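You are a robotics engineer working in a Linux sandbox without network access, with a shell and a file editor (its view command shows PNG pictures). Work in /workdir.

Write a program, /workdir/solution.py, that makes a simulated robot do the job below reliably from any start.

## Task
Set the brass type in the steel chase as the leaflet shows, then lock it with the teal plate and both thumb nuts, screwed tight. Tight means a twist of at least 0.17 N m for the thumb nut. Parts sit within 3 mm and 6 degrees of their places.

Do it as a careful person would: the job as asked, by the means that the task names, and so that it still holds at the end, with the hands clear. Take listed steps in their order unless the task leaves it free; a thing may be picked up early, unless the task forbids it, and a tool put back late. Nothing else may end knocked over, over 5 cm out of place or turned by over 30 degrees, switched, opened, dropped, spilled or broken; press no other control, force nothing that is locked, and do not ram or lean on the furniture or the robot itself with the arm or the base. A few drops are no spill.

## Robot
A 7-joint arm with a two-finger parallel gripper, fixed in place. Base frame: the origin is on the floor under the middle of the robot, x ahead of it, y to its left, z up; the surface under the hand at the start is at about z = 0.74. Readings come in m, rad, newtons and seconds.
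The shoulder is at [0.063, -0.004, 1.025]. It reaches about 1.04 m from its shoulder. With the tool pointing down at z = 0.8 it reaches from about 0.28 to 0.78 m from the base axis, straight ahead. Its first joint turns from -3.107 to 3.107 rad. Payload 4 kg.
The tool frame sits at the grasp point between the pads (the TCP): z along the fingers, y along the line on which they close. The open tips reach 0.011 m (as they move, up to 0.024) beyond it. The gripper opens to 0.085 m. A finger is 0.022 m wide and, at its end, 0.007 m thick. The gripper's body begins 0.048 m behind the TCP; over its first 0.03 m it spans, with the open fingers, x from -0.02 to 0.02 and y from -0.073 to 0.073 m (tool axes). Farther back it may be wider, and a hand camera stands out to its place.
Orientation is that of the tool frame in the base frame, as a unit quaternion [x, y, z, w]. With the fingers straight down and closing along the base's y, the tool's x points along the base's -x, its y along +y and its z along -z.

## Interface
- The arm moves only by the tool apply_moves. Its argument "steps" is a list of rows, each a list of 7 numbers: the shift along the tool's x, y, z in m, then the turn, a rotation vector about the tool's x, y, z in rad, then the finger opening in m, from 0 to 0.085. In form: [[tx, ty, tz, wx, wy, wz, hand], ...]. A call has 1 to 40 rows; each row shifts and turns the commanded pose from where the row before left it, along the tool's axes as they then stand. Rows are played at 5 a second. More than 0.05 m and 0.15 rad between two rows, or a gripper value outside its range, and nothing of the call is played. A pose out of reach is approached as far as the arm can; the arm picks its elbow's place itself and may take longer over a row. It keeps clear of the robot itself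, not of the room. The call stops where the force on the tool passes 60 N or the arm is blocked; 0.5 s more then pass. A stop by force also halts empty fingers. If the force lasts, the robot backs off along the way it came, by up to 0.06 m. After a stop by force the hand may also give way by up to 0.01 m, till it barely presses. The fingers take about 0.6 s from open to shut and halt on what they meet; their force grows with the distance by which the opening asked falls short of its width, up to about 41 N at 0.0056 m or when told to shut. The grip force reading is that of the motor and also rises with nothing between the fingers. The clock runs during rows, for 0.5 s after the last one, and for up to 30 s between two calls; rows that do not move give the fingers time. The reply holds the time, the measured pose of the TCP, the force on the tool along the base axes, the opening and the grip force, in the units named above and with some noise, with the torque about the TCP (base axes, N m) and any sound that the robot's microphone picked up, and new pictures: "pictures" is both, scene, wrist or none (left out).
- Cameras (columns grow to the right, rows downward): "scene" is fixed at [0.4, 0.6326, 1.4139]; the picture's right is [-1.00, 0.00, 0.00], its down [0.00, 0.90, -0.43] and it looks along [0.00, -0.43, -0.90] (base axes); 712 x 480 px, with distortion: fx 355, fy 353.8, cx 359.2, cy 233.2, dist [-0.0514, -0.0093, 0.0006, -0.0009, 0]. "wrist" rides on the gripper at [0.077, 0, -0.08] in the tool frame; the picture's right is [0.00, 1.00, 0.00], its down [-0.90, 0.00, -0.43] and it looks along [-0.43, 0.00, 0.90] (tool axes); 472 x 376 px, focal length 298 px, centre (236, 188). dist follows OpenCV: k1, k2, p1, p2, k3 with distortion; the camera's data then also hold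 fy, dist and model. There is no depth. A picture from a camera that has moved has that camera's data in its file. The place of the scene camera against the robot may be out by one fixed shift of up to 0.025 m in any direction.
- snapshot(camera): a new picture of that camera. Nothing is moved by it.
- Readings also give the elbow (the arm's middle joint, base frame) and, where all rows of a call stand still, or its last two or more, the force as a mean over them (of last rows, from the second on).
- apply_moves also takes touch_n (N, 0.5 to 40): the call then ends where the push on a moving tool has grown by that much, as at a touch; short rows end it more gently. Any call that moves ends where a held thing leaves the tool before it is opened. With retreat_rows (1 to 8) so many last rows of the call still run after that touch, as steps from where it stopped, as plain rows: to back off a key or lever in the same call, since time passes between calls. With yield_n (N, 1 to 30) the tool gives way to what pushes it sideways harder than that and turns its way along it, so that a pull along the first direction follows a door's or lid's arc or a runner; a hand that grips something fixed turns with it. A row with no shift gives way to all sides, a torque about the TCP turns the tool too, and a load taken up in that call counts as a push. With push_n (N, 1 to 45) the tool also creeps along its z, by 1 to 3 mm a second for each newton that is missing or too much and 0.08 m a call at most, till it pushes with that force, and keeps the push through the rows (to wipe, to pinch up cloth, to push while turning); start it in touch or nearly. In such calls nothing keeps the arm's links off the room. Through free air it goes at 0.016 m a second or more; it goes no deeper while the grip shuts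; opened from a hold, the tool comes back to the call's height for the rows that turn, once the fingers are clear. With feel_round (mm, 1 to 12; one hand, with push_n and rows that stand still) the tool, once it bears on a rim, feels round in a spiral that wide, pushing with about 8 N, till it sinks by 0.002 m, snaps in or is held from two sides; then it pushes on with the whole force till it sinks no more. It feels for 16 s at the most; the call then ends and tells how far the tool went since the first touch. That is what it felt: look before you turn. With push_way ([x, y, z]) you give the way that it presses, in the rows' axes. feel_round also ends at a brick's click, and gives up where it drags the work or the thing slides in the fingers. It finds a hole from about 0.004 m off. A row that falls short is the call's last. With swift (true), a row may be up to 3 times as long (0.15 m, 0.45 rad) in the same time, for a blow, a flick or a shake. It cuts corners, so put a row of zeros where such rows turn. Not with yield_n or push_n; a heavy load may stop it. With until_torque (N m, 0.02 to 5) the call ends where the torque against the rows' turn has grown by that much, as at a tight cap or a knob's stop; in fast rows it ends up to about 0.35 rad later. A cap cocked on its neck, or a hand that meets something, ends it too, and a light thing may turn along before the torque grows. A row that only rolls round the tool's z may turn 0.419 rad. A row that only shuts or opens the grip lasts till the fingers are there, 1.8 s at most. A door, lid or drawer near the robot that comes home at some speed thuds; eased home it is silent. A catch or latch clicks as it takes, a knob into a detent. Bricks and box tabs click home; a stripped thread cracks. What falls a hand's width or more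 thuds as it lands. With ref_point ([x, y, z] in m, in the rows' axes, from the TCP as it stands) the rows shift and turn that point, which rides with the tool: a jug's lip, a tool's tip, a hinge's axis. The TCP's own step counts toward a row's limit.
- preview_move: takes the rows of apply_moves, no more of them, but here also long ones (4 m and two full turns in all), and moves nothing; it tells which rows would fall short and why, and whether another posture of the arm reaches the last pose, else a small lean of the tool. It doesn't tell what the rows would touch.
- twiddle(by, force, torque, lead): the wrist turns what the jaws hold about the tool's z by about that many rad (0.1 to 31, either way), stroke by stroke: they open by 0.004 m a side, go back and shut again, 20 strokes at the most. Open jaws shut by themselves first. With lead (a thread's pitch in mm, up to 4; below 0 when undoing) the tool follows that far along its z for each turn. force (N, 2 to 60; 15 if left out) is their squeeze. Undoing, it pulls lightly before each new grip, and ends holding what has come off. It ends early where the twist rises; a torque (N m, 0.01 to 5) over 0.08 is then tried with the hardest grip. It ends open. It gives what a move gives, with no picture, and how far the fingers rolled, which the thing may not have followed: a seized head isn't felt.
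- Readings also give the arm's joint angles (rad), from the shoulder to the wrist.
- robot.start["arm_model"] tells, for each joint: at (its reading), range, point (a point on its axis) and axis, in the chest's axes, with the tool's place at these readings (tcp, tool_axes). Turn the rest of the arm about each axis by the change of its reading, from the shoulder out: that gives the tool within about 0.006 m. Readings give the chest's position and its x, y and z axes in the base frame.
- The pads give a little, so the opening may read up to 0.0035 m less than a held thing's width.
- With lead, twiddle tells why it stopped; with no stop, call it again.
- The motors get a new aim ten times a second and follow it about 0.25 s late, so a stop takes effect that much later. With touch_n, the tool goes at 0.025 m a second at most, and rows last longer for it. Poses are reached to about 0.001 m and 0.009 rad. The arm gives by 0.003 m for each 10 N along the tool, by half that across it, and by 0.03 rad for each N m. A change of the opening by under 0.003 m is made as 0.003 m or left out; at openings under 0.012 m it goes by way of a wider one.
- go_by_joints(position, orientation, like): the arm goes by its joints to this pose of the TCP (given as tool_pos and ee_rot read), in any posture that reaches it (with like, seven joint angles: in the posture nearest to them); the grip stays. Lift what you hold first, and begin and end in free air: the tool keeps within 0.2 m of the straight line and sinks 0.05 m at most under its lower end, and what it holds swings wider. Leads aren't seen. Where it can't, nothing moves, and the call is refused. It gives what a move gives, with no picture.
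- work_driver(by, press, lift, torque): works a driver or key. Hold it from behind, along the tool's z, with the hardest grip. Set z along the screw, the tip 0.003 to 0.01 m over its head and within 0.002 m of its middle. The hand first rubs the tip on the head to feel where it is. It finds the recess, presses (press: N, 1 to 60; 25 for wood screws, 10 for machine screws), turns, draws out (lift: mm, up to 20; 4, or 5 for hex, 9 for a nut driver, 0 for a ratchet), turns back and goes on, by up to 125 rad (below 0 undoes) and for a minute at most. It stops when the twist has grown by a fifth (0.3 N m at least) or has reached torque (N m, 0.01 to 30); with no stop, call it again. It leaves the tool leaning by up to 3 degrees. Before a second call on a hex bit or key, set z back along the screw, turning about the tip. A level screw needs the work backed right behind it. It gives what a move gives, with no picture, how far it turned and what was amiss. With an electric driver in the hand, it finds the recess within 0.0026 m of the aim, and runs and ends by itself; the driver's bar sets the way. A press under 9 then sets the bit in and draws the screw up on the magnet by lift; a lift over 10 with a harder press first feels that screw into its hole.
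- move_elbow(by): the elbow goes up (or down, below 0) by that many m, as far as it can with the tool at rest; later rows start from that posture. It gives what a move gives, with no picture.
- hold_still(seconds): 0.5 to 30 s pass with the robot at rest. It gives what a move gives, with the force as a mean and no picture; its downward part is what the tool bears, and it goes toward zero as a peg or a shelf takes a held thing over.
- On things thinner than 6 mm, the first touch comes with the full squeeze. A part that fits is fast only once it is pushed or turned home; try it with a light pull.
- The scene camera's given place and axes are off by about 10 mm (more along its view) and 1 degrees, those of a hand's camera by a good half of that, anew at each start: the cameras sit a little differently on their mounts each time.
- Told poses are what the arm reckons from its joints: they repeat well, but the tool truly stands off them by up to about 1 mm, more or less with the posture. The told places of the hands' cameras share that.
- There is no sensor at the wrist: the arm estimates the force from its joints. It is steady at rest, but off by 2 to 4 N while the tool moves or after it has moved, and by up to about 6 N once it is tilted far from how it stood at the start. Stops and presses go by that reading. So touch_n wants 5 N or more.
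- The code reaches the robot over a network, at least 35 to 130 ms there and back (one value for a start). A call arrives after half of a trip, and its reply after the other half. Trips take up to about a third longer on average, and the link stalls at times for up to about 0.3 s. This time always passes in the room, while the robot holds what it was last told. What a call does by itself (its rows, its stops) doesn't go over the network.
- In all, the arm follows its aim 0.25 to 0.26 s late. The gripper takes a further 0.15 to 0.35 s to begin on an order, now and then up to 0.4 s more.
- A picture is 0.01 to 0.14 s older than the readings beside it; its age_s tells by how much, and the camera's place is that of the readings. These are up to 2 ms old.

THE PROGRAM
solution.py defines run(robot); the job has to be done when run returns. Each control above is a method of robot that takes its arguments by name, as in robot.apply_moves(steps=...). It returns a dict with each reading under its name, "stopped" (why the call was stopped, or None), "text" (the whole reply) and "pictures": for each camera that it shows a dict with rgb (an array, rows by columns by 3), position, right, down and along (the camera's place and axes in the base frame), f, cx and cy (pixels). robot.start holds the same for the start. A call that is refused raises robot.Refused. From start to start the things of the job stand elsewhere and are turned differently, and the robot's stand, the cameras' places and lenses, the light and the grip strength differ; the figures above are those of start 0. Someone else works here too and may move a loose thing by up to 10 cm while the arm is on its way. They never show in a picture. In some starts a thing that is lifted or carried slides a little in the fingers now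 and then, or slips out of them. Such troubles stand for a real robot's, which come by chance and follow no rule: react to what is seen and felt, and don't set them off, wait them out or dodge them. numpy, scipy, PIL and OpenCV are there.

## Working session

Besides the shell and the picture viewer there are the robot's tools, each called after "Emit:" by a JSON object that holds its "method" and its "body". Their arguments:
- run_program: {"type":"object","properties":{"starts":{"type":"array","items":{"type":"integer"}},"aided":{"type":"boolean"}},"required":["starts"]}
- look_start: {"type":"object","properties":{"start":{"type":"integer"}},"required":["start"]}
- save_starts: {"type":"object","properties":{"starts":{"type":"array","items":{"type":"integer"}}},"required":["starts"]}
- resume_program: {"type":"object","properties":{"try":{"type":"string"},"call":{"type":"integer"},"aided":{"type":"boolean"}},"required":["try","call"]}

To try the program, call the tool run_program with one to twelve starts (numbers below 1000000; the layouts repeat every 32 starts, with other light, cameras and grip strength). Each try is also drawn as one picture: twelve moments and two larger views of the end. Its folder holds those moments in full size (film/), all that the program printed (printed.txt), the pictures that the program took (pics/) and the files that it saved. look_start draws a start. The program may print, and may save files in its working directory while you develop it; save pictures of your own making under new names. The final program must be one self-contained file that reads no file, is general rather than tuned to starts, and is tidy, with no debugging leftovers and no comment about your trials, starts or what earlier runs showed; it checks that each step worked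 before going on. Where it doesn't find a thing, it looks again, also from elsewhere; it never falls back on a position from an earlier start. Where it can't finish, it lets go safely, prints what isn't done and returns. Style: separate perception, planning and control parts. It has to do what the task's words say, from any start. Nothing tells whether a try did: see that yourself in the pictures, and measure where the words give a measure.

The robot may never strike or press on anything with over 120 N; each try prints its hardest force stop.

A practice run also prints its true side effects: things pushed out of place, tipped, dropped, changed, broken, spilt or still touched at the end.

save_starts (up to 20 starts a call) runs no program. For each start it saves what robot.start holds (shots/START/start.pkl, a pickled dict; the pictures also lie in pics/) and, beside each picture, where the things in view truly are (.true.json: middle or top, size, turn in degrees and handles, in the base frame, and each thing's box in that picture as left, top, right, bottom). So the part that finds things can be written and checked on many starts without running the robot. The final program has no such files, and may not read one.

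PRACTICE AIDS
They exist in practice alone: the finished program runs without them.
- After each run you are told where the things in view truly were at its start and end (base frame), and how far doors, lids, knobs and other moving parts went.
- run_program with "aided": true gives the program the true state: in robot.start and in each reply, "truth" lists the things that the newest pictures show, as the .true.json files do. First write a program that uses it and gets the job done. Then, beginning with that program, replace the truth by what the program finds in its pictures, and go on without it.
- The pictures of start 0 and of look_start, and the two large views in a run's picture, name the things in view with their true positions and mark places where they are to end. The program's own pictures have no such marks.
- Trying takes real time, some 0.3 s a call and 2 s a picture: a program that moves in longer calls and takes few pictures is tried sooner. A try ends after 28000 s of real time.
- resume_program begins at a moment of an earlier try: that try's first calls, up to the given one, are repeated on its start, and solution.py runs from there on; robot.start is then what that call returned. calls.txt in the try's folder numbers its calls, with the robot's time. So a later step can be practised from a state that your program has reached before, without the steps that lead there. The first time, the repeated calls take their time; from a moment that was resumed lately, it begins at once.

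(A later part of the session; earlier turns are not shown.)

```bash
cd /workdir; ls; ls src dev runs; wc -l src/*.py dev/*.py; cat src/a_geometry.py src/b_shapes.py
```

```text
dev
pics
runs
shots
solution.py
src
start0
dev:
__pycache__
base.py
build.py
cal007.pkl
cal008.pkl
cal009.pkl
cal1.py
cal2.py
cal3.py
cal4.py
cal5.py
close0.pkl
close1.pkl
close2.pkl
col.py
col2.pkl
col2.py
fing0.py
hook.py
lib.py
m1.py
m2.py
m3.py
m4.py
m5.py
mock.py
mock2.py
mont.py
o1.txt
o2.txt
parts0.pkl
parts1.pkl
parts11.pkl
parts15.pkl
parts17.pkl
parts18.pkl
parts27.pkl
parts45.pkl
parts62.pkl
parts9.pkl
poses007.pkl
shapefit.py
t1.py
t2.py
t3.py
t4.py
t5.py
t6.py
t7.py
t8.py
t9.py
tri.py
vis.py
x_ins.py
x_plate.py
x_survey.py
x_touch.py

runs:
002_start1
004_start0
005_start0
006_start0
006_start13
006_start2
006_start6
007_start0
007_start13
007_start2
007_start6
008_start0
008_start1
008_start11
008_start15
008_start17
008_start18
008_start27
008_start9
009_start0
009_start1
009_start11
009_start15
009_start17
009_start18
009_start27
009_start45
009_start62
009_start9
010_start0
011_start0
012_start0

src:
a_geometry.py
b_shapes.py
c_camera.py
d_bench.py
e_parts.py
f_paths.py
h_arm.py
   210 src/a_geometry.py
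   149 src/b_shapes.py
   248 src/c_camera.py
   176 src/d_bench.py
   260 src/e_parts.py
    61 src/f_paths.py
    68 src/h_arm.py
    65 dev/base.py
     4 dev/build.py
    51 dev/cal1.py
    30 dev/cal2.py
    64 dev/cal3.py
     7 dev/cal4.py
    30 dev/cal5.py
    24 dev/col.py
    54 dev/col2.py
     7 dev/fing0.py
    25 dev/hook.py
    50 dev/lib.py
    10 dev/m1.py
    15 dev/m2.py
     9 dev/m3.py
    16 dev/m4.py
    11 dev/m5.py
    24 dev/mock.py
    24 dev/mock2.py
    17 dev/mont.py
    71 dev/shapefit.py
    10 dev/t1.py
    18 dev/t2.py
     6 dev/t3.py
    15 dev/t4.py
    11 dev/t5.py
     6 dev/t6.py
     5 dev/t7.py
    38 dev/t8.py
     3 dev/t9.py
    17 dev/tri.py
   155 dev/vis.py
    21 dev/x_ins.py
    35 dev/x_plate.py
    30 dev/x_survey.py
    20 dev/x_touch.py
  2170 total
"""Set the brass type in the chase, lay the plate against it and screw both nuts tight.

Parts of this file: geometry and shapes, perception, planning, control, the job.
Lengths are in metres; poses are 4 x 4 matrices in the robot's base frame.
"""
import copy
import itertools

import cv2
import numpy as np
from scipy.spatial import cKDTree
from scipy.spatial.transform import Rotation

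# =============================================================================
# Geometry
# =============================================================================

MM = 1e-3
UP = np.array([0.0, 0.0, 1.0])


def turn(vector):
    return Rotation.from_rotvec(vector).as_matrix()


def turn_vector(R):
    return Rotation.from_matrix(R).as_rotvec()


def rot_x(a):
    c, s = np.cos(a), np.sin(a)
    return np.array([[1, 0, 0], [0, c, -s], [0, s, c]])


def rot_y(a):
    c, s = np.cos(a), np.sin(a)
    return np.array([[c, 0, s], [0, 1, 0], [-s, 0, c]])


def rot_z(a):
    c, s = np.cos(a), np.sin(a)
    return np.array([[c, -s, 0], [s, c, 0], [0, 0, 1]])


def wrap(angle):
    return (angle + np.pi) % (2 * np.pi) - np.pi


def pose(R=None, p=(0, 0, 0)):
    T = np.eye(4)
    T[:3, 3] = p
    if R is not None:
        T[:3, :3] = R
    return T


def shift(x=0.0, y=0.0, z=0.0):
    return pose(p=(x, y, z))


def nudge(step):
    """The pose of a shift and a rotation vector."""
    return pose(turn(step[3:6]), step[:3])


def inverse(T):
    return pose(T[:3, :3].T, -T[:3, :3].T @ T[:3, 3])


def carry(T, points):
    return np.asarray(points) @ T[:3, :3].T + T[:3, 3]


def heading(T):
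    return np.arctan2(T[1, 0], T[0, 0])


def box(low, high, T=np.eye(4)):
    """A box as the pose of its middle and its half sizes."""
    low, high = np.array(low, float), np.array(high, float)
    return T @ pose(p=(low + high) / 2), abs(high - low) / 2


CORNERS = np.array(list(itertools.product((-1, 1), repeat=3)), float)


def hidden(points, eye, boxes):
    """Which points lie behind one of the boxes, seen from eye."""
    out = np.zeros(len(points), bool)
    for T, half in boxes:
        start = (points - T[:3, 3]) @ T[:3, :3]
        way = (eye - T[:3, 3]) @ T[:3, :3] - start
        way = np.where(abs(way) < 1e-12, 1e-12, way)
        a, b = (3e-5 - half - start) / way, (half - 3e-5 - start) / way
        out |= np.maximum(np.minimum(a, b).max(1), 0) < np.minimum(np.maximum(a, b).min(1), 1)
    return out


def along_lines(lines, step):
    """Points on the lines, clear of their ends, with their directions and line numbers."""
    points, ways, numbers = [], [], []
    for k, (a, b) in enumerate(np.array(lines, float)):
        length = np.linalg.norm(b - a)
        margin = min(MM, length / 4)
        n = max(1, round((length - 2 * margin) / step))
        t = (margin + (np.arange(n) + 0.5) / n * (length - 2 * margin)) / length
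        points.append(a + t[:, None] * (b - a))
        ways.append(np.tile((b - a) / length, (n, 1)))
        numbers += [k] * n
    return np.vstack(points), np.vstack(ways), np.array(numbers)


def loop_lines(loop, z):
    return [((*loop[i - 1], z), (*loop[i], z)) for i in range(len(loop))]


# =============================================================================
# Shapes: the robot
# =============================================================================

DOWN = np.diag([-1.0, 1.0, -1.0])
SHOULDER = np.array([0.06, 0.0, 1.0248])
UPPER_ARM, FOREARM, HAND = 0.4207, 0.3144, 0.3095
WIDE_OPEN = 0.085
CAMERA_MOUNT = pose(np.array([[0, 1, 0], [-0.9029, 0, -0.4298], [-0.4298, 0, 0.9029]]).T, (0.0769, 0, -0.0795))
PAD_HALF, PAD_LENGTH = 0.011, 0.0374


def tip_reach(opening):
    """How far the finger tips stand beyond the TCP."""
    return 0.024 - 0.05715 + np.sqrt(0.05715 ** 2 - (opening / 2 - 0.0062) ** 2)


def finger_boxes(opening, T=np.eye(4), margin=0.0):
    """Both fingers: pad, the rib behind it and the links above."""
    tip, m, boxes = tip_reach(opening), margin, []
    for s in (-1, 1):
        y = opening / 2
        boxes += [box((-PAD_HALF - m, s * (y - m / 3), tip - 0.04), (PAD_HALF + m, s * (y + 0.0075 + m), tip + m), T),
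                  box((-0.008 - m, s * (y + 0.004), tip - 0.04), (0.008 + m, s * (y + 0.012 + m), tip - 0.007 + m), T),
                  box((-0.019 - m, s * (y - m / 3), tip - 0.09), (0.019 + m, s * (y + 0.032 + m), tip - 0.031 + m), T)]
    return boxes


def finger_lines(opening):
    """The edges of the pads that the wrist camera sees."""
    tip, lines = tip_reach(opening), []
    top, w = tip - PAD_LENGTH, PAD_HALF
    for s in (-1, 1):
        face, front, inner, outer = [s * (opening / 2 + d * MM) for d in (-0.42, 0, 0.8, 5.85)]
        lines += [((w, inner, top), (w, inner, tip - 0.004)), ((w, outer, top), (w, outer, tip - 0.004)),
                  ((w, inner, top), (w, outer, top)), ((-w, face, top), (-w, face, tip - 0.004)),
                  ((-0.007, face, tip), (0.007, face, tip)),
                  ((0.0095, front, tip - 0.0018), (0.0095, outer, tip - 0.0018))]
    return lines


def joint_angles(T):
    """The joints for this tool pose with the elbow up, or None where it is out of reach."""
    wrist = T[:3, 3] - HAND * T[:3, 2] - SHOULDER
    d = np.linalg.norm(wrist)
    if not UPPER_ARM - FOREARM < d < UPPER_ARM + FOREARM:
        return None
    elbow = np.pi - np.arccos((UPPER_ARM ** 2 + FOREARM ** 2 - d * d) / (2 * UPPER_ARM * FOREARM))
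    lift = np.arccos(wrist[2] / d) - np.arccos((UPPER_ARM ** 2 + d * d - FOREARM ** 2) / (2 * UPPER_ARM * d))
    pan = np.arctan2(wrist[1], wrist[0])
    M = (rot_z(pan) @ rot_y(lift + elbow)).T @ T[:3, :3] @ np.diag([-1.0, -1.0, 1.0])
    return np.array([pan, lift, 0, elbow, -np.arctan2(M[1, 2], M[0, 2]), np.arccos(np.clip(M[2, 2], -1, 1)),
                     -np.arctan2(M[2, 1], -M[2, 0])])


def reachable(T):
    """Whether the arm takes this pose with every joint well inside its range."""
    q = joint_angles(T)
    return q is not None and 0.35 < q[3] < 2.45 and 0.25 < q[5] < 1.95 and abs(q[4]) < 1.9 and abs(q[6]) < 2.8


# =============================================================================
# Shapes: the chase (x along the channels from their closed end, z up from their floor)
# =============================================================================

TABLE_Z = 0.74
CHASE_BACK, RAIL_END, CHASE_END, CHASE_HALF = 0.01115, 0.1218, 0.1788, 0.059
ROW_PITCH, CHANNEL, RAIL_HEIGHT, CHASE_BASE = 0.03733, 0.0212, 0.009, 0.012
CHASE_MIDDLE = ((CHASE_END - CHASE_BACK) / 2, 0, 0)
STUD_X, STUD_Y, STUD_RADIUS, STUD_HEIGHT = 0.1611, 0.0368, 0.003, 0.018


def chase_shape():
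    """The chase's edges and the boxes that it is made of."""
    ys = [-CHASE_HALF] + [k * ROW_PITCH + s * CHANNEL / 2 for k in (-1, 0, 1) for s in (-1, 1)] + [CHASE_HALF]
    top = [(-CHASE_BACK, ys[0])]
    for i in range(0, 8, 2):
        top += [(0, ys[i - 1]), (0, ys[i])] if i else []
        top += [(RAIL_END, ys[i]), (RAIL_END, ys[i + 1])]
    top += [(-CHASE_BACK, ys[-1])]
    apron = [(RAIL_END, ys[0]), (CHASE_END, ys[0]), (CHASE_END, ys[-1]), (RAIL_END, ys[-1])]
    lines = loop_lines(top, RAIL_HEIGHT) + loop_lines(top, 0)[2:-1] + loop_lines(apron, 0)[1:]
    boxes = [((-CHASE_BACK, ys[0], -CHASE_BASE), (CHASE_END, ys[-1], 0)),
             ((-CHASE_BACK, ys[0], -MM), (0, ys[-1], RAIL_HEIGHT))]
    boxes += [((-MM, ys[i], -MM), (RAIL_END, ys[i + 1], RAIL_HEIGHT)) for i in range(0, 8, 2)]
    return lines, boxes


CHASE_LINES, CHASE_BLOCKS = chase_shape()
CHASE_EDGES = along_lines(CHASE_LINES, 3 * MM)


def chase_boxes(chase):
    return [box(low, high, chase) for low, high in CHASE_BLOCKS]


# =============================================================================
# Shapes: the parts (origin in the middle, x along the row, y glyph-up, z out of the face)
# =============================================================================

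BRASS, WOOD, TEAL, FACE, GLYPH, BLACK, TABLE, MAT, RIM = range(9)
DEPTH, DIE_HEIGHT, RELIEF = 0.020, 0.023, 0.003
MAT_HEIGHT = 0.006
LEAFLET_WIDTH, LEAFLET_HEIGHT = 0.43, 0.33
PLATE_SIZE, HOLE_X, HOLE_RADIUS = (0.0533, 0.1151, 0.0097), 0.011, 0.00355
NUT_RADIUS, NUT_HEIGHT, BORE_RADIUS = 0.0121, 0.010, 0.0031


def arc(x, y, a, b, start, end, n):
    return [(x + a * np.cos(t), y + b * np.sin(t)) for t in np.radians(np.linspace(start, end, n))]


def mirrored(half):
    return half + [(-x, y) for x, y in half[::-1] if x]


def half_turned(half):
    return half + [(-x, -y) for x, y in half]


# The width of each die and the outlines of its glyph as it looks from above, in millimetres.
GLYPHS = {
    "K": (18.3, [[(7.8, -8), (7.8, 8), (4.3, 8), (4.3, 1.3), (-3.5, 8), (-7.8, 8), (-1.2, 1.2), (-7.8, -8),
                  (-3.8, -8), (1.6, -0.8), (4.3, -3), (4.3, -8)]]),
    "N": (19.7, [half_turned([(8.4, -8), (8.4, 8), (5.4, 8), (-5.1, -2.6), (-5.1, 8)])]),
    "A": (19.5, [mirrored([(3.5, -4.7), (4.7, -8), (8.3, -8), (2.1, 8)]), [(-2.1, -1.3), (0, 4.3), (2.1, -1.3)]]),
    "H": (20.3, [mirrored([(5.3, -1.7), (5.3, -8), (8.7, -8), (8.7, 8), (5.3, 8), (5.3, 1.7)])]),
    "T": (16.1, [mirrored([(1.7, -8), (1.7, 4.7), (6.7, 4.7), (6.7, 8)])]),
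    "U": (21.5, [arc(0, -1, 9.2, 7, 180, 360, 11) + [(9.2, 8), (5.8, 8)] + arc(0, -1, 5.8, 3.6, 360, 180, 9)
                 + [(-5.8, 8), (-9.2, 8)]]),
    "O": (20.7, [arc(0, 0, 8.9, 8, 0, 340, 18), arc(0, 0, 5.5, 4.8, 340, 0, 18)]),
    "Y": (18.8, [mirrored([(1.6, -8), (1.6, -1), (8.3, 8), (4.2, 8), (0, 2.3)])]),
    "heart": (15.8, [mirrored([(0, -6.3), (1.9, -3.8)] + arc(3.1, 2.6, 3.25, 4.1, -35, 150, 7) + [(0, 4)])]),
    "leaf": (17.5, [[(0.85, -7.9)] + arc(0, 1.9, 4.55, 6.4, -79, 259, 14) + [(-0.85, -7.9)],
                    [(-0.35, -3), (0.35, -3), (0.35, 5.5), (-0.35, 5.5)]]),
    "star": (17.6, [[(r * np.cos(t), r * np.sin(t) - 0.6)
                     for r, t in zip((7.9, 3.3) * 5, np.radians(90 + 36 * np.arange(10)))]]),
    "border": (52.1, [half_turned([(23, 0), (17.9, 5.15), (13.4, 0.7), (8.9, 5.15), (4.5, 0.7), (0, 5.15),
                                   (-4.5, 0.7), (-8.9, 5.15), (-13.4, 0.7), (-17.9, 5.15)])]),
}


def face_points(low, high, step):
    """Points spread over the faces of a box, with their normals and areas."""
    low, high = np.array(low), np.array(high)
    points, normals, areas = [], [], []
    for axis, side in itertools.product(range(3), (-1, 1)):
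        counts = np.where(np.arange(3) == axis, 1, np.ceil((high - low) / step)).astype(int)
        cells = (np.indices(counts).reshape(3, -1).T + 0.5) / counts
        cells[:, axis] = side > 0
        points.append(low + cells * (high - low))
        normals += [side * np.eye(3)[axis]] * len(cells)
        areas += [np.prod(np.delete(high - low, axis)) / len(cells)] * len(cells)
    return np.vstack(points), np.array(normals), np.array(areas)


def box_lines(low, high):
    loop = [(low[0], low[1]), (high[0], low[1]), (high[0], high[1]), (low[0], high[1])]
    return loop_lines(loop, high[2]) + loop_lines(loop, low[2]) + [((*p, low[2]), (*p, high[2])) for p in loop]


def circle_lines(x, y, z, radius, n):
    radius /= np.cos(np.pi / n)
    return loop_lines(arc(x, y, radius, radius, 0, 360 - 360 / n, n), z)


class Kind:
    """The shape and look of one kind of part.

    turns are the rotations that leave it as it was; rests are the ways in which it can lie.
    """

    def __init__(self, name, size, material, glyph=None, turns=(np.eye(3),), rests=(np.eye(3),)):
        self.name, self.size, self.material = name, np.array(size), material
        self.glyph, self.turns, self.rests = glyph, turns, rests
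        self.half = self.size / 2
        self.body = (-self.half, self.half - RELIEF * UP * (glyph is not None))
        self.coarse_skin, self.fine_skin = [self.skin(max(self.size) ** 0.5 * k) for k in (0.036, 0.014)]
        self.edges = along_lines(self.lines(), 1.2 * MM)

    def skin(self, step):
        points, normals, areas = face_points(*self.body, step)
        materials = np.full(len(points), self.material)
        if self.glyph is not None:
            materials[normals[:, 2] > 0] = FACE
        return points, normals, areas, materials

    def lines(self):
        lines = box_lines(*self.body)
        for loop in self.glyph or []:
            lines += loop_lines(np.array(loop) * MM, self.half[2])
        return lines

    def blocks(self):
        return [self.body]


class Plate(Kind):
    def lines(self):
        return box_lines(*self.body) + [line for s in (-1, 1)
                                        for line in circle_lines(HOLE_X, s * STUD_Y, self.half[2], HOLE_RADIUS, 14)]


class Nut(Kind):
    def skin(self, step):
        points, normals, areas = face_points(*self.body, step)
        radii = np.hypot(points[:, 0], points[:, 1])
        wall = normals[:, 2] == 0
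        normals[wall, :2] = points[wall, :2] / radii[wall, None]
        points[wall, :2] = normals[wall, :2] * NUT_RADIUS
        areas[wall] *= np.pi / 4
        keep = wall | ((radii < NUT_RADIUS) & (radii > BORE_RADIUS))
        return points[keep], normals[keep], areas[keep], np.full(keep.sum(), self.material)

    def lines(self):
        return circle_lines(0, 0, self.half[2], NUT_RADIUS, 36) + circle_lines(0, 0, self.half[2], BORE_RADIUS, 14)

    def blocks(self):
        return []


def make_kinds():
    same, half_turn = np.eye(3), rot_z(np.pi)
    on_sides = (same, rot_x(np.pi), rot_x(np.pi / 2), rot_x(-np.pi / 2), rot_y(np.pi / 2), rot_y(-np.pi / 2))
    flips = (same, rot_x(np.pi), rot_y(np.pi), half_turn)
    kinds = [Kind(name, (width * MM, DEPTH, DIE_HEIGHT), BRASS, loops, rests=on_sides[:4 if name == "border" else 6])
             for name, (width, loops) in GLYPHS.items()]
    kinds += [Kind("spacer", (0.0137, DEPTH, DEPTH), WOOD, turns=[rot_x(a) @ f for a in (0, np.pi / 2) for f in flips],
                   rests=(same, rot_y(np.pi / 2))),
              Plate("plate", PLATE_SIZE, TEAL, turns=flips[:2]),
              Nut("nut", (2 * NUT_RADIUS, 2 * NUT_RADIUS, NUT_HEIGHT), BRASS, turns=flips[:2])]
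    kinds = {kind.name: kind for kind in kinds}
    for name in ("H", "N", "O", "border"):
        kinds[name].turns = (same, half_turn)
    return kinds


KINDS = make_kinds()

# The forme as the leaflet sets it: each row from the closed end of its channel on.
ROWS = (("spacer", "K", "N", "A", "H", "T", "spacer"),
        ("spacer", "heart", "U", "O", "Y", "leaf", "spacer"),
        ("border", "star", "border"))
```

```bash
cd /workdir; cat src/c_camera.py src/d_bench.py
```

```text
# =============================================================================
# Perception: pictures and edges
# =============================================================================

class Camera:
    """Where the wrist camera really sits on the tool, its lens, and how the table looks in it."""

    def __init__(self, picture):
        self.mount = CAMERA_MOUNT
        self.focal = picture["f"]
        self.centre = np.array([picture["cx"], picture["cy"]]) - 0.5
        self.table_colour = None


class View:
    """One wrist picture and the tool pose that it was taken from."""

    def __init__(self, reply, camera):
        picture = reply["pictures"]["wrist"]
        u, _, v = np.linalg.svd(np.array([picture["right"], picture["down"], picture["along"]]).T)
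        self.tool = pose(u @ v, picture["position"]) @ inverse(CAMERA_MOUNT)
        self.opening = reply["opening"]
        self.rgb = picture["rgb"].astype(np.float32)
        self.light = np.minimum(self.rgb[..., 0], self.rgb[..., 1]) ** np.float32(1.5)
        self.camera = camera
        self.mount_at(camera.mount)

    def mount_at(self, mount):
        self.T = self.tool @ mount
        self.eye = self.T[:3, 3]

    def project(self, points):
        c = (points - self.eye) @ self.T[:3, :3]
        return c[..., :2] / np.maximum(c[..., 2:], 1e-3) * self.camera.focal + self.camera.centre

    def rays(self, pixels):
        xy = (np.asarray(pixels, float) - self.camera.centre) / self.camera.focal
        return np.concatenate([xy, np.ones(xy.shape[:-1] + (1,))], -1) @ self.T[:3, :3].T

    def on_level(self, pixels, z):
        rays = self.rays(pixels)
        return self.eye + rays * ((z - self.eye[2]) / rays[..., 2:])

    def inside(self, pixels, margin=3):
        rows, columns = self.rgb.shape[:2]
        u, v = pixels[..., 0], pixels[..., 1]
        return (u > margin) & (u < columns - 1 - margin) & (v > margin) & (v < rows - 1 - margin)

    def fingers(self, margin=1.5 * MM):
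        return finger_boxes(self.opening, self.tool, margin)

    def sees(self, point, margin=15):
        point = np.asarray(point)
        return bool(self.inside(self.project(point), margin)) and not hidden(point[None], self.eye, self.fingers())[0]


def sample(image, pixels, smooth=cv2.INTER_LINEAR, border=cv2.BORDER_REPLICATE):
    """The image at a two-dimensional array of pixel places."""
    return cv2.remap(image, pixels.astype(np.float32, copy=False), None, smooth, borderMode=border)


def find_edges(view, points, ways, numbers, covers, reach):
    """Search the picture across model edges, up to reach pixels to each side.

    Returns the points used, where the edges were found, their normals and their weights.
    """
    pixels = view.project(points)
    used = np.nonzero(view.inside(pixels) & ~hidden(points, view.eye, covers))[0]
    if len(used) < 3:
        return used[:0], np.zeros((0, 2)), np.zeros((0, 2)), np.zeros(0)
    pixels, numbers = pixels[used], numbers[used]
    along = view.project(points[used] + 1e-4 * ways[used]) - pixels
    along /= np.linalg.norm(along, axis=1, keepdims=True) + 1e-12
    across = np.c_[-along[:, 1], along[:, 0]]

    a, b = cKDTree(pixels).query_pairs(5, output_type="ndarray").T
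    gap = abs(((pixels[a] - pixels[b]) * across[a]).sum(1))
    close = (numbers[a] != numbers[b]) & (abs((along[a] * along[b]).sum(1)) > 0.9) & (gap > 0.3) & (gap < 3)
    alone = np.ones(len(used))
    alone[a[close]] = alone[b[close]] = 0.05

    steps = np.arange(-reach - 1.5, reach + 1.51, 0.5)
    line = pixels[:, None] + steps[None, :, None] * across[:, None]
    profile = sum(sample(view.rgb, line + j * along[:, None], cv2.INTER_CUBIC) for j in (-1.2, 0, 1.2)) / 3
    slope = np.linalg.norm(profile[:, 3:] - profile[:, :-3], axis=2) / 1.5
    places = (steps[3:] + steps[:-3]) / 2
    peaks = (slope[:, 1:-1] >= slope[:, :-2]) & (slope[:, 1:-1] > slope[:, 2:])
    best = (np.sqrt(slope[:, 1:-1]) * peaks * np.exp(-(places[1:-1] / reach) ** 2)).argmax(1) + 1
    row = np.arange(len(best))
    before, peak, after = slope[row, best - 1], slope[row, best], slope[row, best + 1]
    offset = places[best] + 0.25 * (before - after) / np.minimum(before - 2 * peak + after, -1e-6)
    weight = peaks[row, best - 1] * peak ** 2 / (peak ** 2 + 25) * alone
    return used, pixels + np.clip(offset, -reach, reach)[:, None] * across, across, weight


def edge_misses(view, points, found):
    used, pixels, across, _ = found
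    return ((view.project(points[used]) - pixels) * across).sum(1)


def robust_step(misses, x, weights, stiffness, reach):
    """One Gauss-Newton step on misses(x) that discounts outliers; stiffness draws x to zero."""
    r = misses(x)
    J = np.array([(misses(x + d) - r) / 1e-5 for d in np.eye(len(x)) * 1e-5]).T
    step = np.zeros(len(x))
    for _ in range(6):
        w = weights / (1 + ((r + J @ step) / (reach / 5)) ** 2)
        step = -np.linalg.solve(J.T @ (J * w[:, None]) + np.diag(stiffness), J.T @ (w * r) + stiffness * x)
    return x + step


def fit_edges(views, T, edges, blocks, covers=(), reaches=(4, 3, 2, 2), slack=(0.01,) * 3 + (0.2,) * 3):
    """Move a shape until its edges lie on those in the pictures.

    Returns its pose and the share of its edges that were found. slack is the expected size of
    the correction along and about each of the shape's axes.
    """
    points, ways, numbers = edges
    x = np.zeros(6)
    for reach in reaches:
        now = T @ nudge(x)
        boxes = [box(low, high, now) for low, high in blocks] + list(covers)
        found = [find_edges(v, carry(now, points), ways @ now[:3, :3].T, numbers, boxes + v.fingers(), reach)
                 for v in views]
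        weights = np.concatenate([f[3] for f in found])
        if weights.sum() < 8:
            return T, 0.0

        def misses(step):
            moved = carry(T @ nudge(step), points)
            return np.concatenate([edge_misses(v, moved, f) for v, f in zip(views, found)])

        x = robust_step(misses, x, weights, 1 / np.square(slack), reach)
    return T @ nudge(x), float(np.mean((abs(misses(x)) < 0.7) & (weights > 0.02)))


# =============================================================================
# Perception: the chase, and the camera's own place
# =============================================================================

def finger_view(views):
    """What all the pictures have in common, namely the fingers, as a view in the tool's frame."""
    view = copy.copy(views[0])
    view.rgb = np.median([v.rgb for v in views], 0).astype(np.float32)
    view.tool = np.eye(4)
    view.mount_at(CAMERA_MOUNT)
    return view


def rough_mount(views):
    """The camera's place on the tool, from where the fingers show."""
    view = finger_view(views)
    points, ways, _ = along_lines(finger_lines(view.opening), 2 * MM)
    grey = cv2.GaussianBlur(np.log(view.rgb.mean(2) + 10), (0, 0), 1.5)
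    slopes = np.dstack([cv2.Sobel(grey, cv2.CV_32F, k, 1 - k) for k in (1, 0)])
    along = view.project(points + 1e-4 * ways) - view.project(points)
    along /= np.linalg.norm(along, axis=1, keepdims=True)
    best = np.zeros(3)
    for span, step in ((24, 1.5), (2, 0.5)):
        a = np.arange(-span, span + 0.01, step) * MM
        shifts = best + np.stack(np.meshgrid(a, a[abs(a) <= 0.012], a), -1).reshape(-1, 3)
        pixels = view.project(points[None] - shifts[:, None])
        slope = sample(slopes, pixels)
        strength = abs(slope[..., 0] * along[:, 1] - slope[..., 1] * along[:, 0])
        best = shifts[(strength / (strength + 0.3) * view.inside(pixels)).sum(1).argmax()]
    return pose(p=best) @ CAMERA_MOUNT


def rough_chase(view):
    """Match the outline of the rails against a view from above. Returns a score and the pose."""
    cell = 1.5 * MM
    middle = view.on_level(view.camera.centre, TABLE_Z + CHASE_BASE + RAIL_HEIGHT)
    xs = np.arange(-170, 171) * cell
    grid = np.stack([*np.meshgrid(xs, xs), np.zeros((len(xs), len(xs)))], -1)
    logs = cv2.GaussianBlur(np.log(view.rgb + 10), (0, 0), 0.7)

    def slopes(T):
        pixels = view.project(carry(T, grid))
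        plan = cv2.GaussianBlur(sample(logs, pixels), (0, 0), 0.6)
        return [cv2.Sobel(plan, cv2.CV_32F, k, 1 - k) * view.inside(pixels)[..., None] for k in (1, 0)]

    outline = [(a, b) for a, b in CHASE_LINES if a[2] > 0 or CHASE_END in (a[0], b[0])]
    points, ways, _ = along_lines(outline, cell)
    lengthwise = abs(ways[:, 0]) > 0.5
    cells = np.round(points / cell).astype(int) + (12, 50, 0)
    stencil = np.zeros((2, 101, 141), np.float32)
    stencil[lengthwise.astype(int), cells[:, 1], cells[:, 0]] = np.where(lengthwise, 1, 1.5)

    gx, gy = [g.sum(2) for g in slopes(pose(p=middle))]
    size = np.hypot(gx, gy)
    degrees = np.degrees(np.arctan2(gy, gx)).round().astype(int) % 90
    votes = np.bincount(degrees.ravel(), (size / (size + 1) * (size > 0.4)).ravel(), 90)
    votes = sum(np.roll(votes, k) * (3 - abs(k)) for k in range(-2, 3))
    peaks = [a for a in np.argsort(-votes) if votes[a] >= max(votes[a - 1], votes[(a + 1) % 90])][:2]

    best = (-1, None)
    for peak, quarter, bit in itertools.product(peaks, range(4), (-1.5, 0, 1.5)):
        T = pose(rot_z(np.radians(peak + 90 * quarter + bit)), middle)
        gx, gy = [np.linalg.norm(g, axis=2) for g in slopes(T)]
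        scores = 0
        for a, b, marks in ((gx, gy, stencil[0]), (gy, gx, stencil[1])):
            edge = (np.clip(a - 2 * b, 0, None) / (a + 0.25)).astype(np.float32)
            scores = scores + cv2.matchTemplate(edge - cv2.blur(edge, (9, 9)), marks, cv2.TM_CCORR) / stencil.sum()
        _, score, _, (i, j) = cv2.minMaxLoc(scores)
        if score > best[0]:
            best = (score, T @ shift(xs[i + 12], xs[j + 50], -RAIL_HEIGHT))
    return best


def calibrate(views, more_views, chase):
    """Fit the camera's mount and lens together with the chase's pose.

    The fingers fix the camera's place on the tool; the chase, seen from all sides, fixes its axes.
    Returns the chase's pose and the share of its edges that were found.
    """
    camera = views[0].camera
    mount, focal = camera.mount, camera.focal
    hand = finger_view(views + more_views)
    finger_edges = along_lines(finger_lines(hand.opening), 0.7 * MM)
    points, ways, numbers = CHASE_EDGES

    def adopt(x):
        camera.mount, camera.focal = mount @ nudge(x[6:12]), focal * (1 + x[12])
        hand.mount_at(camera.mount)
        for view, play in zip(views, x[13:].reshape(-1, 6)):
            view.mount_at(nudge(play) @ camera.mount)
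        return chase @ nudge(x[:6])

    def misses(x):
        moved = carry(adopt(x), points)
        return np.concatenate([edge_misses(v, moved, f) for v, f in zip(views, found)]
                              + [edge_misses(hand, finger_edges[0], found[-1])])

    x = np.zeros(13 + 6 * len(views))
    for reach in (8, 8, 6, 5, 4, 3, 3, 2, 2, 2, 2):
        now = adopt(x)
        found = [find_edges(v, carry(now, points), ways @ now[:3, :3].T, numbers, chase_boxes(now) + v.fingers(), reach)
                 for v in views] + [find_edges(hand, *finger_edges, [], min(reach, 3))]
        weights = np.concatenate([f[3] for f in found])
        slack = [1.0] * 12 + [0.01 if reach == 2 else 1e-6] + ([0.3 * MM] * 3 + [1e-3] * 3) * len(views)
        x = robust_step(misses, x, weights, 1 / np.square(slack), reach)
    share = float(np.mean((abs(misses(x)) < 0.7) & (weights > 0.02)))
    fitted = adopt(x)
    for view in views + more_views:
        view.mount_at(camera.mount)
    return fitted, share


# =============================================================================
# Perception: materials, the boards and the leaflet
# =============================================================================

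# Material, weight, mean and spread of log(red / green), log(green / blue) and log(green),
# all taken relative to the table's colour.
COLOURS = (
    (TABLE, 3.0, (0.0, 0.01, -0.05), (0.025, 0.03, 0.25)), (TABLE, 1.0, (0.02, 0.03, -0.6), (0.035, 0.04, 0.22)),
    (TABLE, 1.0, (-0.03, -0.085, -0.3), (0.025, 0.03, 0.4)), (TABLE, 0.1, (-0.02, -0.04, 0.45), (0.04, 0.04, 0.1)),
    (MAT, 3.0, (-0.18, 0.045, -0.82), (0.045, 0.04, 0.27)),
    (RIM, 3.0, (0.13, 0.23, -0.1), (0.04, 0.05, 0.22)), (RIM, 1.0, (-0.02, 0.15, -0.5), (0.07, 0.06, 0.2)),
    (RIM, 1.0, (0.17, 0.25, -0.7), (0.06, 0.07, 0.25)),
    (BRASS, 1.0, (0.1, 0.66, -1.1), (0.06, 0.16, 0.28)), (BRASS, 1.0, (0.2, 0.6, -0.3), (0.04, 0.08, 0.25)),
    (BRASS, 0.5, (0.12, 0.52, 0.25), (0.05, 0.08, 0.13)),
    (GLYPH, 0.7, (0.06, 0.27, 0.3), (0.035, 0.06, 0.13)), (GLYPH, 0.4, (0.09, 0.28, -0.4), (0.04, 0.08, 0.4)),
    (GLYPH, 0.1, (-0.03, 0.15, 0.47), (0.04, 0.07, 0.07)),
    (BLACK, 1.0, (0.07, 0.08, -1.38), (0.045, 0.1, 0.24)),
    (WOOD, 1.0, (0.31, 0.21, -0.62), (0.045, 0.055, 0.2)), (WOOD, 1.0, (0.34, 0.3, -1.4), (0.055, 0.09, 0.28)),
    (TEAL, 2.0, (-0.7, -0.07, -0.35), (0.12, 0.04, 0.27)), (TEAL, 1.0, (-0.6, 0.0, -1.2), (0.13, 0.1, 0.35)),
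)

# How well a pixel of each material (rows) speaks for brass, wood, teal and a die's face (columns).
AGREEMENT = np.array([(1, -0.3, -0.5, 0.4), (-0.3, 1, -0.5, -0.3), (-1, -1, 1, -1), (0, 0, 0, 0),
                      (0.6, -0.3, -0.5, 1), (0, -0.1, -0.1, 1), (-1, -1, -1, -1), (-1, -1, -1, -1),
                      (-1, -1, -1, -1)], np.float32)


def table_colour(views):
    pixels = np.vstack([v.rgb[::6, ::6].reshape(-1, 3) for v in views])
    return np.median(pixels[pixels[:, 1] > np.percentile(pixels[:, 1], 45)], axis=0)


def materials(view, near_rim):
    """For each pixel, how likely each material is."""
    logs = np.log((cv2.GaussianBlur(view.rgb, (0, 0), 0.5) + 4) / (view.camera.table_colour + 4))
    features = (logs[..., 0] - logs[..., 1], logs[..., 1] - logs[..., 2], logs[..., 1])
    odds = np.zeros((len(AGREEMENT),) + logs.shape[:2], np.float32)
    for material, weight, means, spreads in COLOURS:
        closeness = 1 / (1 + sum(((f - m) / s) ** 2 for f, m, s in zip(features, means, spreads)) / 8)
        odds[material] += np.square(closeness * closeness * closeness) * float(weight / np.prod(spreads))
    odds[RIM] *= near_rim
    return odds / (odds.sum(0) + 0.02)


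def paint(view, image, points, value, grow=0):
    """Fill the outline of these points."""
    ahead = (points - view.eye) @ view.T[:3, 2] > 0.005
    if ahead.sum() > 2:
        hull = cv2.convexHull((np.clip(view.project(points[ahead]), -2000, 2000) * 16).astype(np.int32))
        cv2.fillConvexPoly(image, hull, value, shift=4)
        if grow:
            cv2.polylines(image, [hull], True, value, 2 * grow, shift=4)


def box_points(shape):
    T, half = shape
    steps = np.array(list(itertools.product(np.linspace(-1, 1, 5), repeat=3)))
    return carry(T, steps * half)


class Bench:
    """The table round the chase, with the two boards and the leaflet on it."""

    FRONT, BACK, SIDE = 0.222, 0.32, 0.59

    def __init__(self, chase, leaflet):
        self.chase, self.leaflet = chase, leaflet
        self.middle = carry(chase, CHASE_MIDDLE)
        self.table = chase[2, 3] - CHASE_BASE
        self.low = self.middle[:2] - (self.FRONT, self.SIDE)
        self.high = self.middle[:2] + (self.BACK, self.SIDE)
        self.boards = []

    def grid(self, cell, z, around=None, radius=0.0):
        low, high = self.low, self.high
        if around is not None:
            low, high = np.maximum(low, around[:2] - radius), np.minimum(high, around[:2] + radius)
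        x, y = np.meshgrid(*[np.arange(a, b, cell) for a, b in zip(low, high)])
        return np.stack([x, y, np.full(x.shape, z)], -1).astype(np.float32)

    def ground(self, points):
        """The height of the table or board under the points."""
        z = np.full(np.shape(points)[:-1], self.table)
        for T, half in self.boards:
            z[(abs(carry(inverse(T), points)[..., :2]) < half[:2]).all(-1)] = self.table + MAT_HEIGHT
        return z

    def open_pixels(self, view):
        """Where the picture shows the table and what lies on it."""
        rows, columns = view.rgb.shape[:2]
        pixels = np.indices((columns, rows), np.float32).T
        spots = view.on_level(pixels, self.table + 0.01)[..., :2]
        mask = ((spots > self.low) & (spots < self.high)).all(-1).astype(np.uint8)
        for shape in view.fingers() + self.leaflet:
            paint(view, mask, box_points(shape), 0)
        return mask.astype(np.float32)

    def rim_pixels(self, view):
        near = np.full(view.rgb.shape[:2], 0.0 if self.boards else 1.0, np.float32)
        for T, half in self.boards:
            for axis, side in itertools.product((0, 1), (-1, 1)):
                low, high = -half - 1.5 * MM, half + 1.5 * MM
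                low[axis], high[axis] = side * (half[axis] - 5.5 * MM), side * (half[axis] + 1.5 * MM)
                paint(view, near, box_points(box(low, high, T)), 1.0)
        return near

    def find_boards(self, views):
        self.boards = []
        grid = self.grid(MM, self.table + MAT_HEIGHT)
        total, count = np.zeros((2,) + grid.shape[:2], np.float32)
        for view in views:
            pixels, seen = view.project(grid), self.open_pixels(view)
            total += sample(materials(view, 1.0)[MAT] * seen, pixels, border=cv2.BORDER_CONSTANT)
            count += sample(seen, pixels, border=cv2.BORDER_CONSTANT)
        green = cv2.morphologyEx((total > 0.5 * count + 0.01).astype(np.uint8), cv2.MORPH_OPEN, np.ones((7, 7)))
        _, labels, stats, _ = cv2.connectedComponentsWithStats(green)
        for label in 1 + np.nonzero(stats[1:, cv2.CC_STAT_AREA] > 8000)[0]:
            middle, size, degrees = cv2.minAreaRect(grid[labels == label][:, :2] / np.float32(MM))
            half = np.array(size) * MM / 2 + 4 * MM
            T = pose(rot_z(np.radians(degrees)), (middle[0] * MM, middle[1] * MM, self.table))
            self.boards.append(box((*-half, 0), (*half, MAT_HEIGHT), T))

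    def prepare(self, view):
        """Give the view its maps of agreement with the parts' materials."""
        if not hasattr(view, "agreement"):
            view.seen = self.open_pixels(view)
            view.agreement = np.tensordot(AGREEMENT.T, materials(view, self.rim_pixels(view)), 1)
        return view


def raised_points(views):
    """Points of printed detail that two views agree on."""
    sift = cv2.SIFT_create()
    features = [sift.detectAndCompute(v.rgb[..., 1].astype(np.uint8), None) for v in views]
    found = [np.zeros((0, 3))]
    for (a, (keys_a, marks_a)), (b, (keys_b, marks_b)) in itertools.combinations(zip(views, features), 2):
        if min(len(keys_a), len(keys_b)) < 2 or np.linalg.norm(a.eye - b.eye) < 0.06:
            continue
        pairs = [m for m, n in cv2.BFMatcher().knnMatch(marks_a, marks_b, k=2) if m.distance < 0.8 * n.distance]
        if not pairs:
            continue
        ra, rb = a.rays([keys_a[m.queryIdx].pt for m in pairs]), b.rays([keys_b[m.trainIdx].pt for m in pairs])
        normal = np.cross(ra, rb)
        size = (normal * normal).sum(1) + 1e-12
        depth = (np.cross(b.eye - a.eye, rb) * normal).sum(1) / size
        good = (abs(normal @ (b.eye - a.eye)) / np.sqrt(size) < 1.5 * MM) & (depth > 0.1) & (depth < 0.8) & (size > 0.02)
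        found.append((a.eye + depth[:, None] * ra)[good])
    return np.vstack(found)


def find_leaflet(views, table):
    """The leaflet as a thin leaning box, in a list that is empty if none stands there."""
    points = raised_points(views)
    points = points[points[:, 2] > table + 0.02]
    if len(points) < 25:
        return []
    best = np.zeros(len(points), bool)
    for a, b, c in np.random.default_rng(0).choice(points, (400, 3)):
        normal = np.cross(b - a, c - a)
        on_plane = abs((points - a) @ normal) < 3 * MM * np.linalg.norm(normal)
        if on_plane.sum() > best.sum() and abs(normal[2]) < 0.9 * np.linalg.norm(normal):
            best = on_plane
    if best.sum() < 25:
        return []
    middle = points[best].mean(0)
    normal = np.linalg.svd(points[best] - middle, full_matrices=False)[2][2]
    normal *= np.sign(normal[2])
    across = np.cross(UP, normal) / np.hypot(*normal[:2])
    upward = np.cross(normal, across)
    T = pose(np.c_[across, upward, normal], middle - upward * (middle[2] - table) / upward[2])
    spread = carry(inverse(T), points[best])
    left, right = np.sort(spread[:, 0])[[1, -2]]
    margin = max(0.02, LEAFLET_WIDTH - 0.01 - (right - left))
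    return [box((left - margin, 0, -0.01), (right + margin, LEAFLET_HEIGHT, 2 * MM), T)]
```

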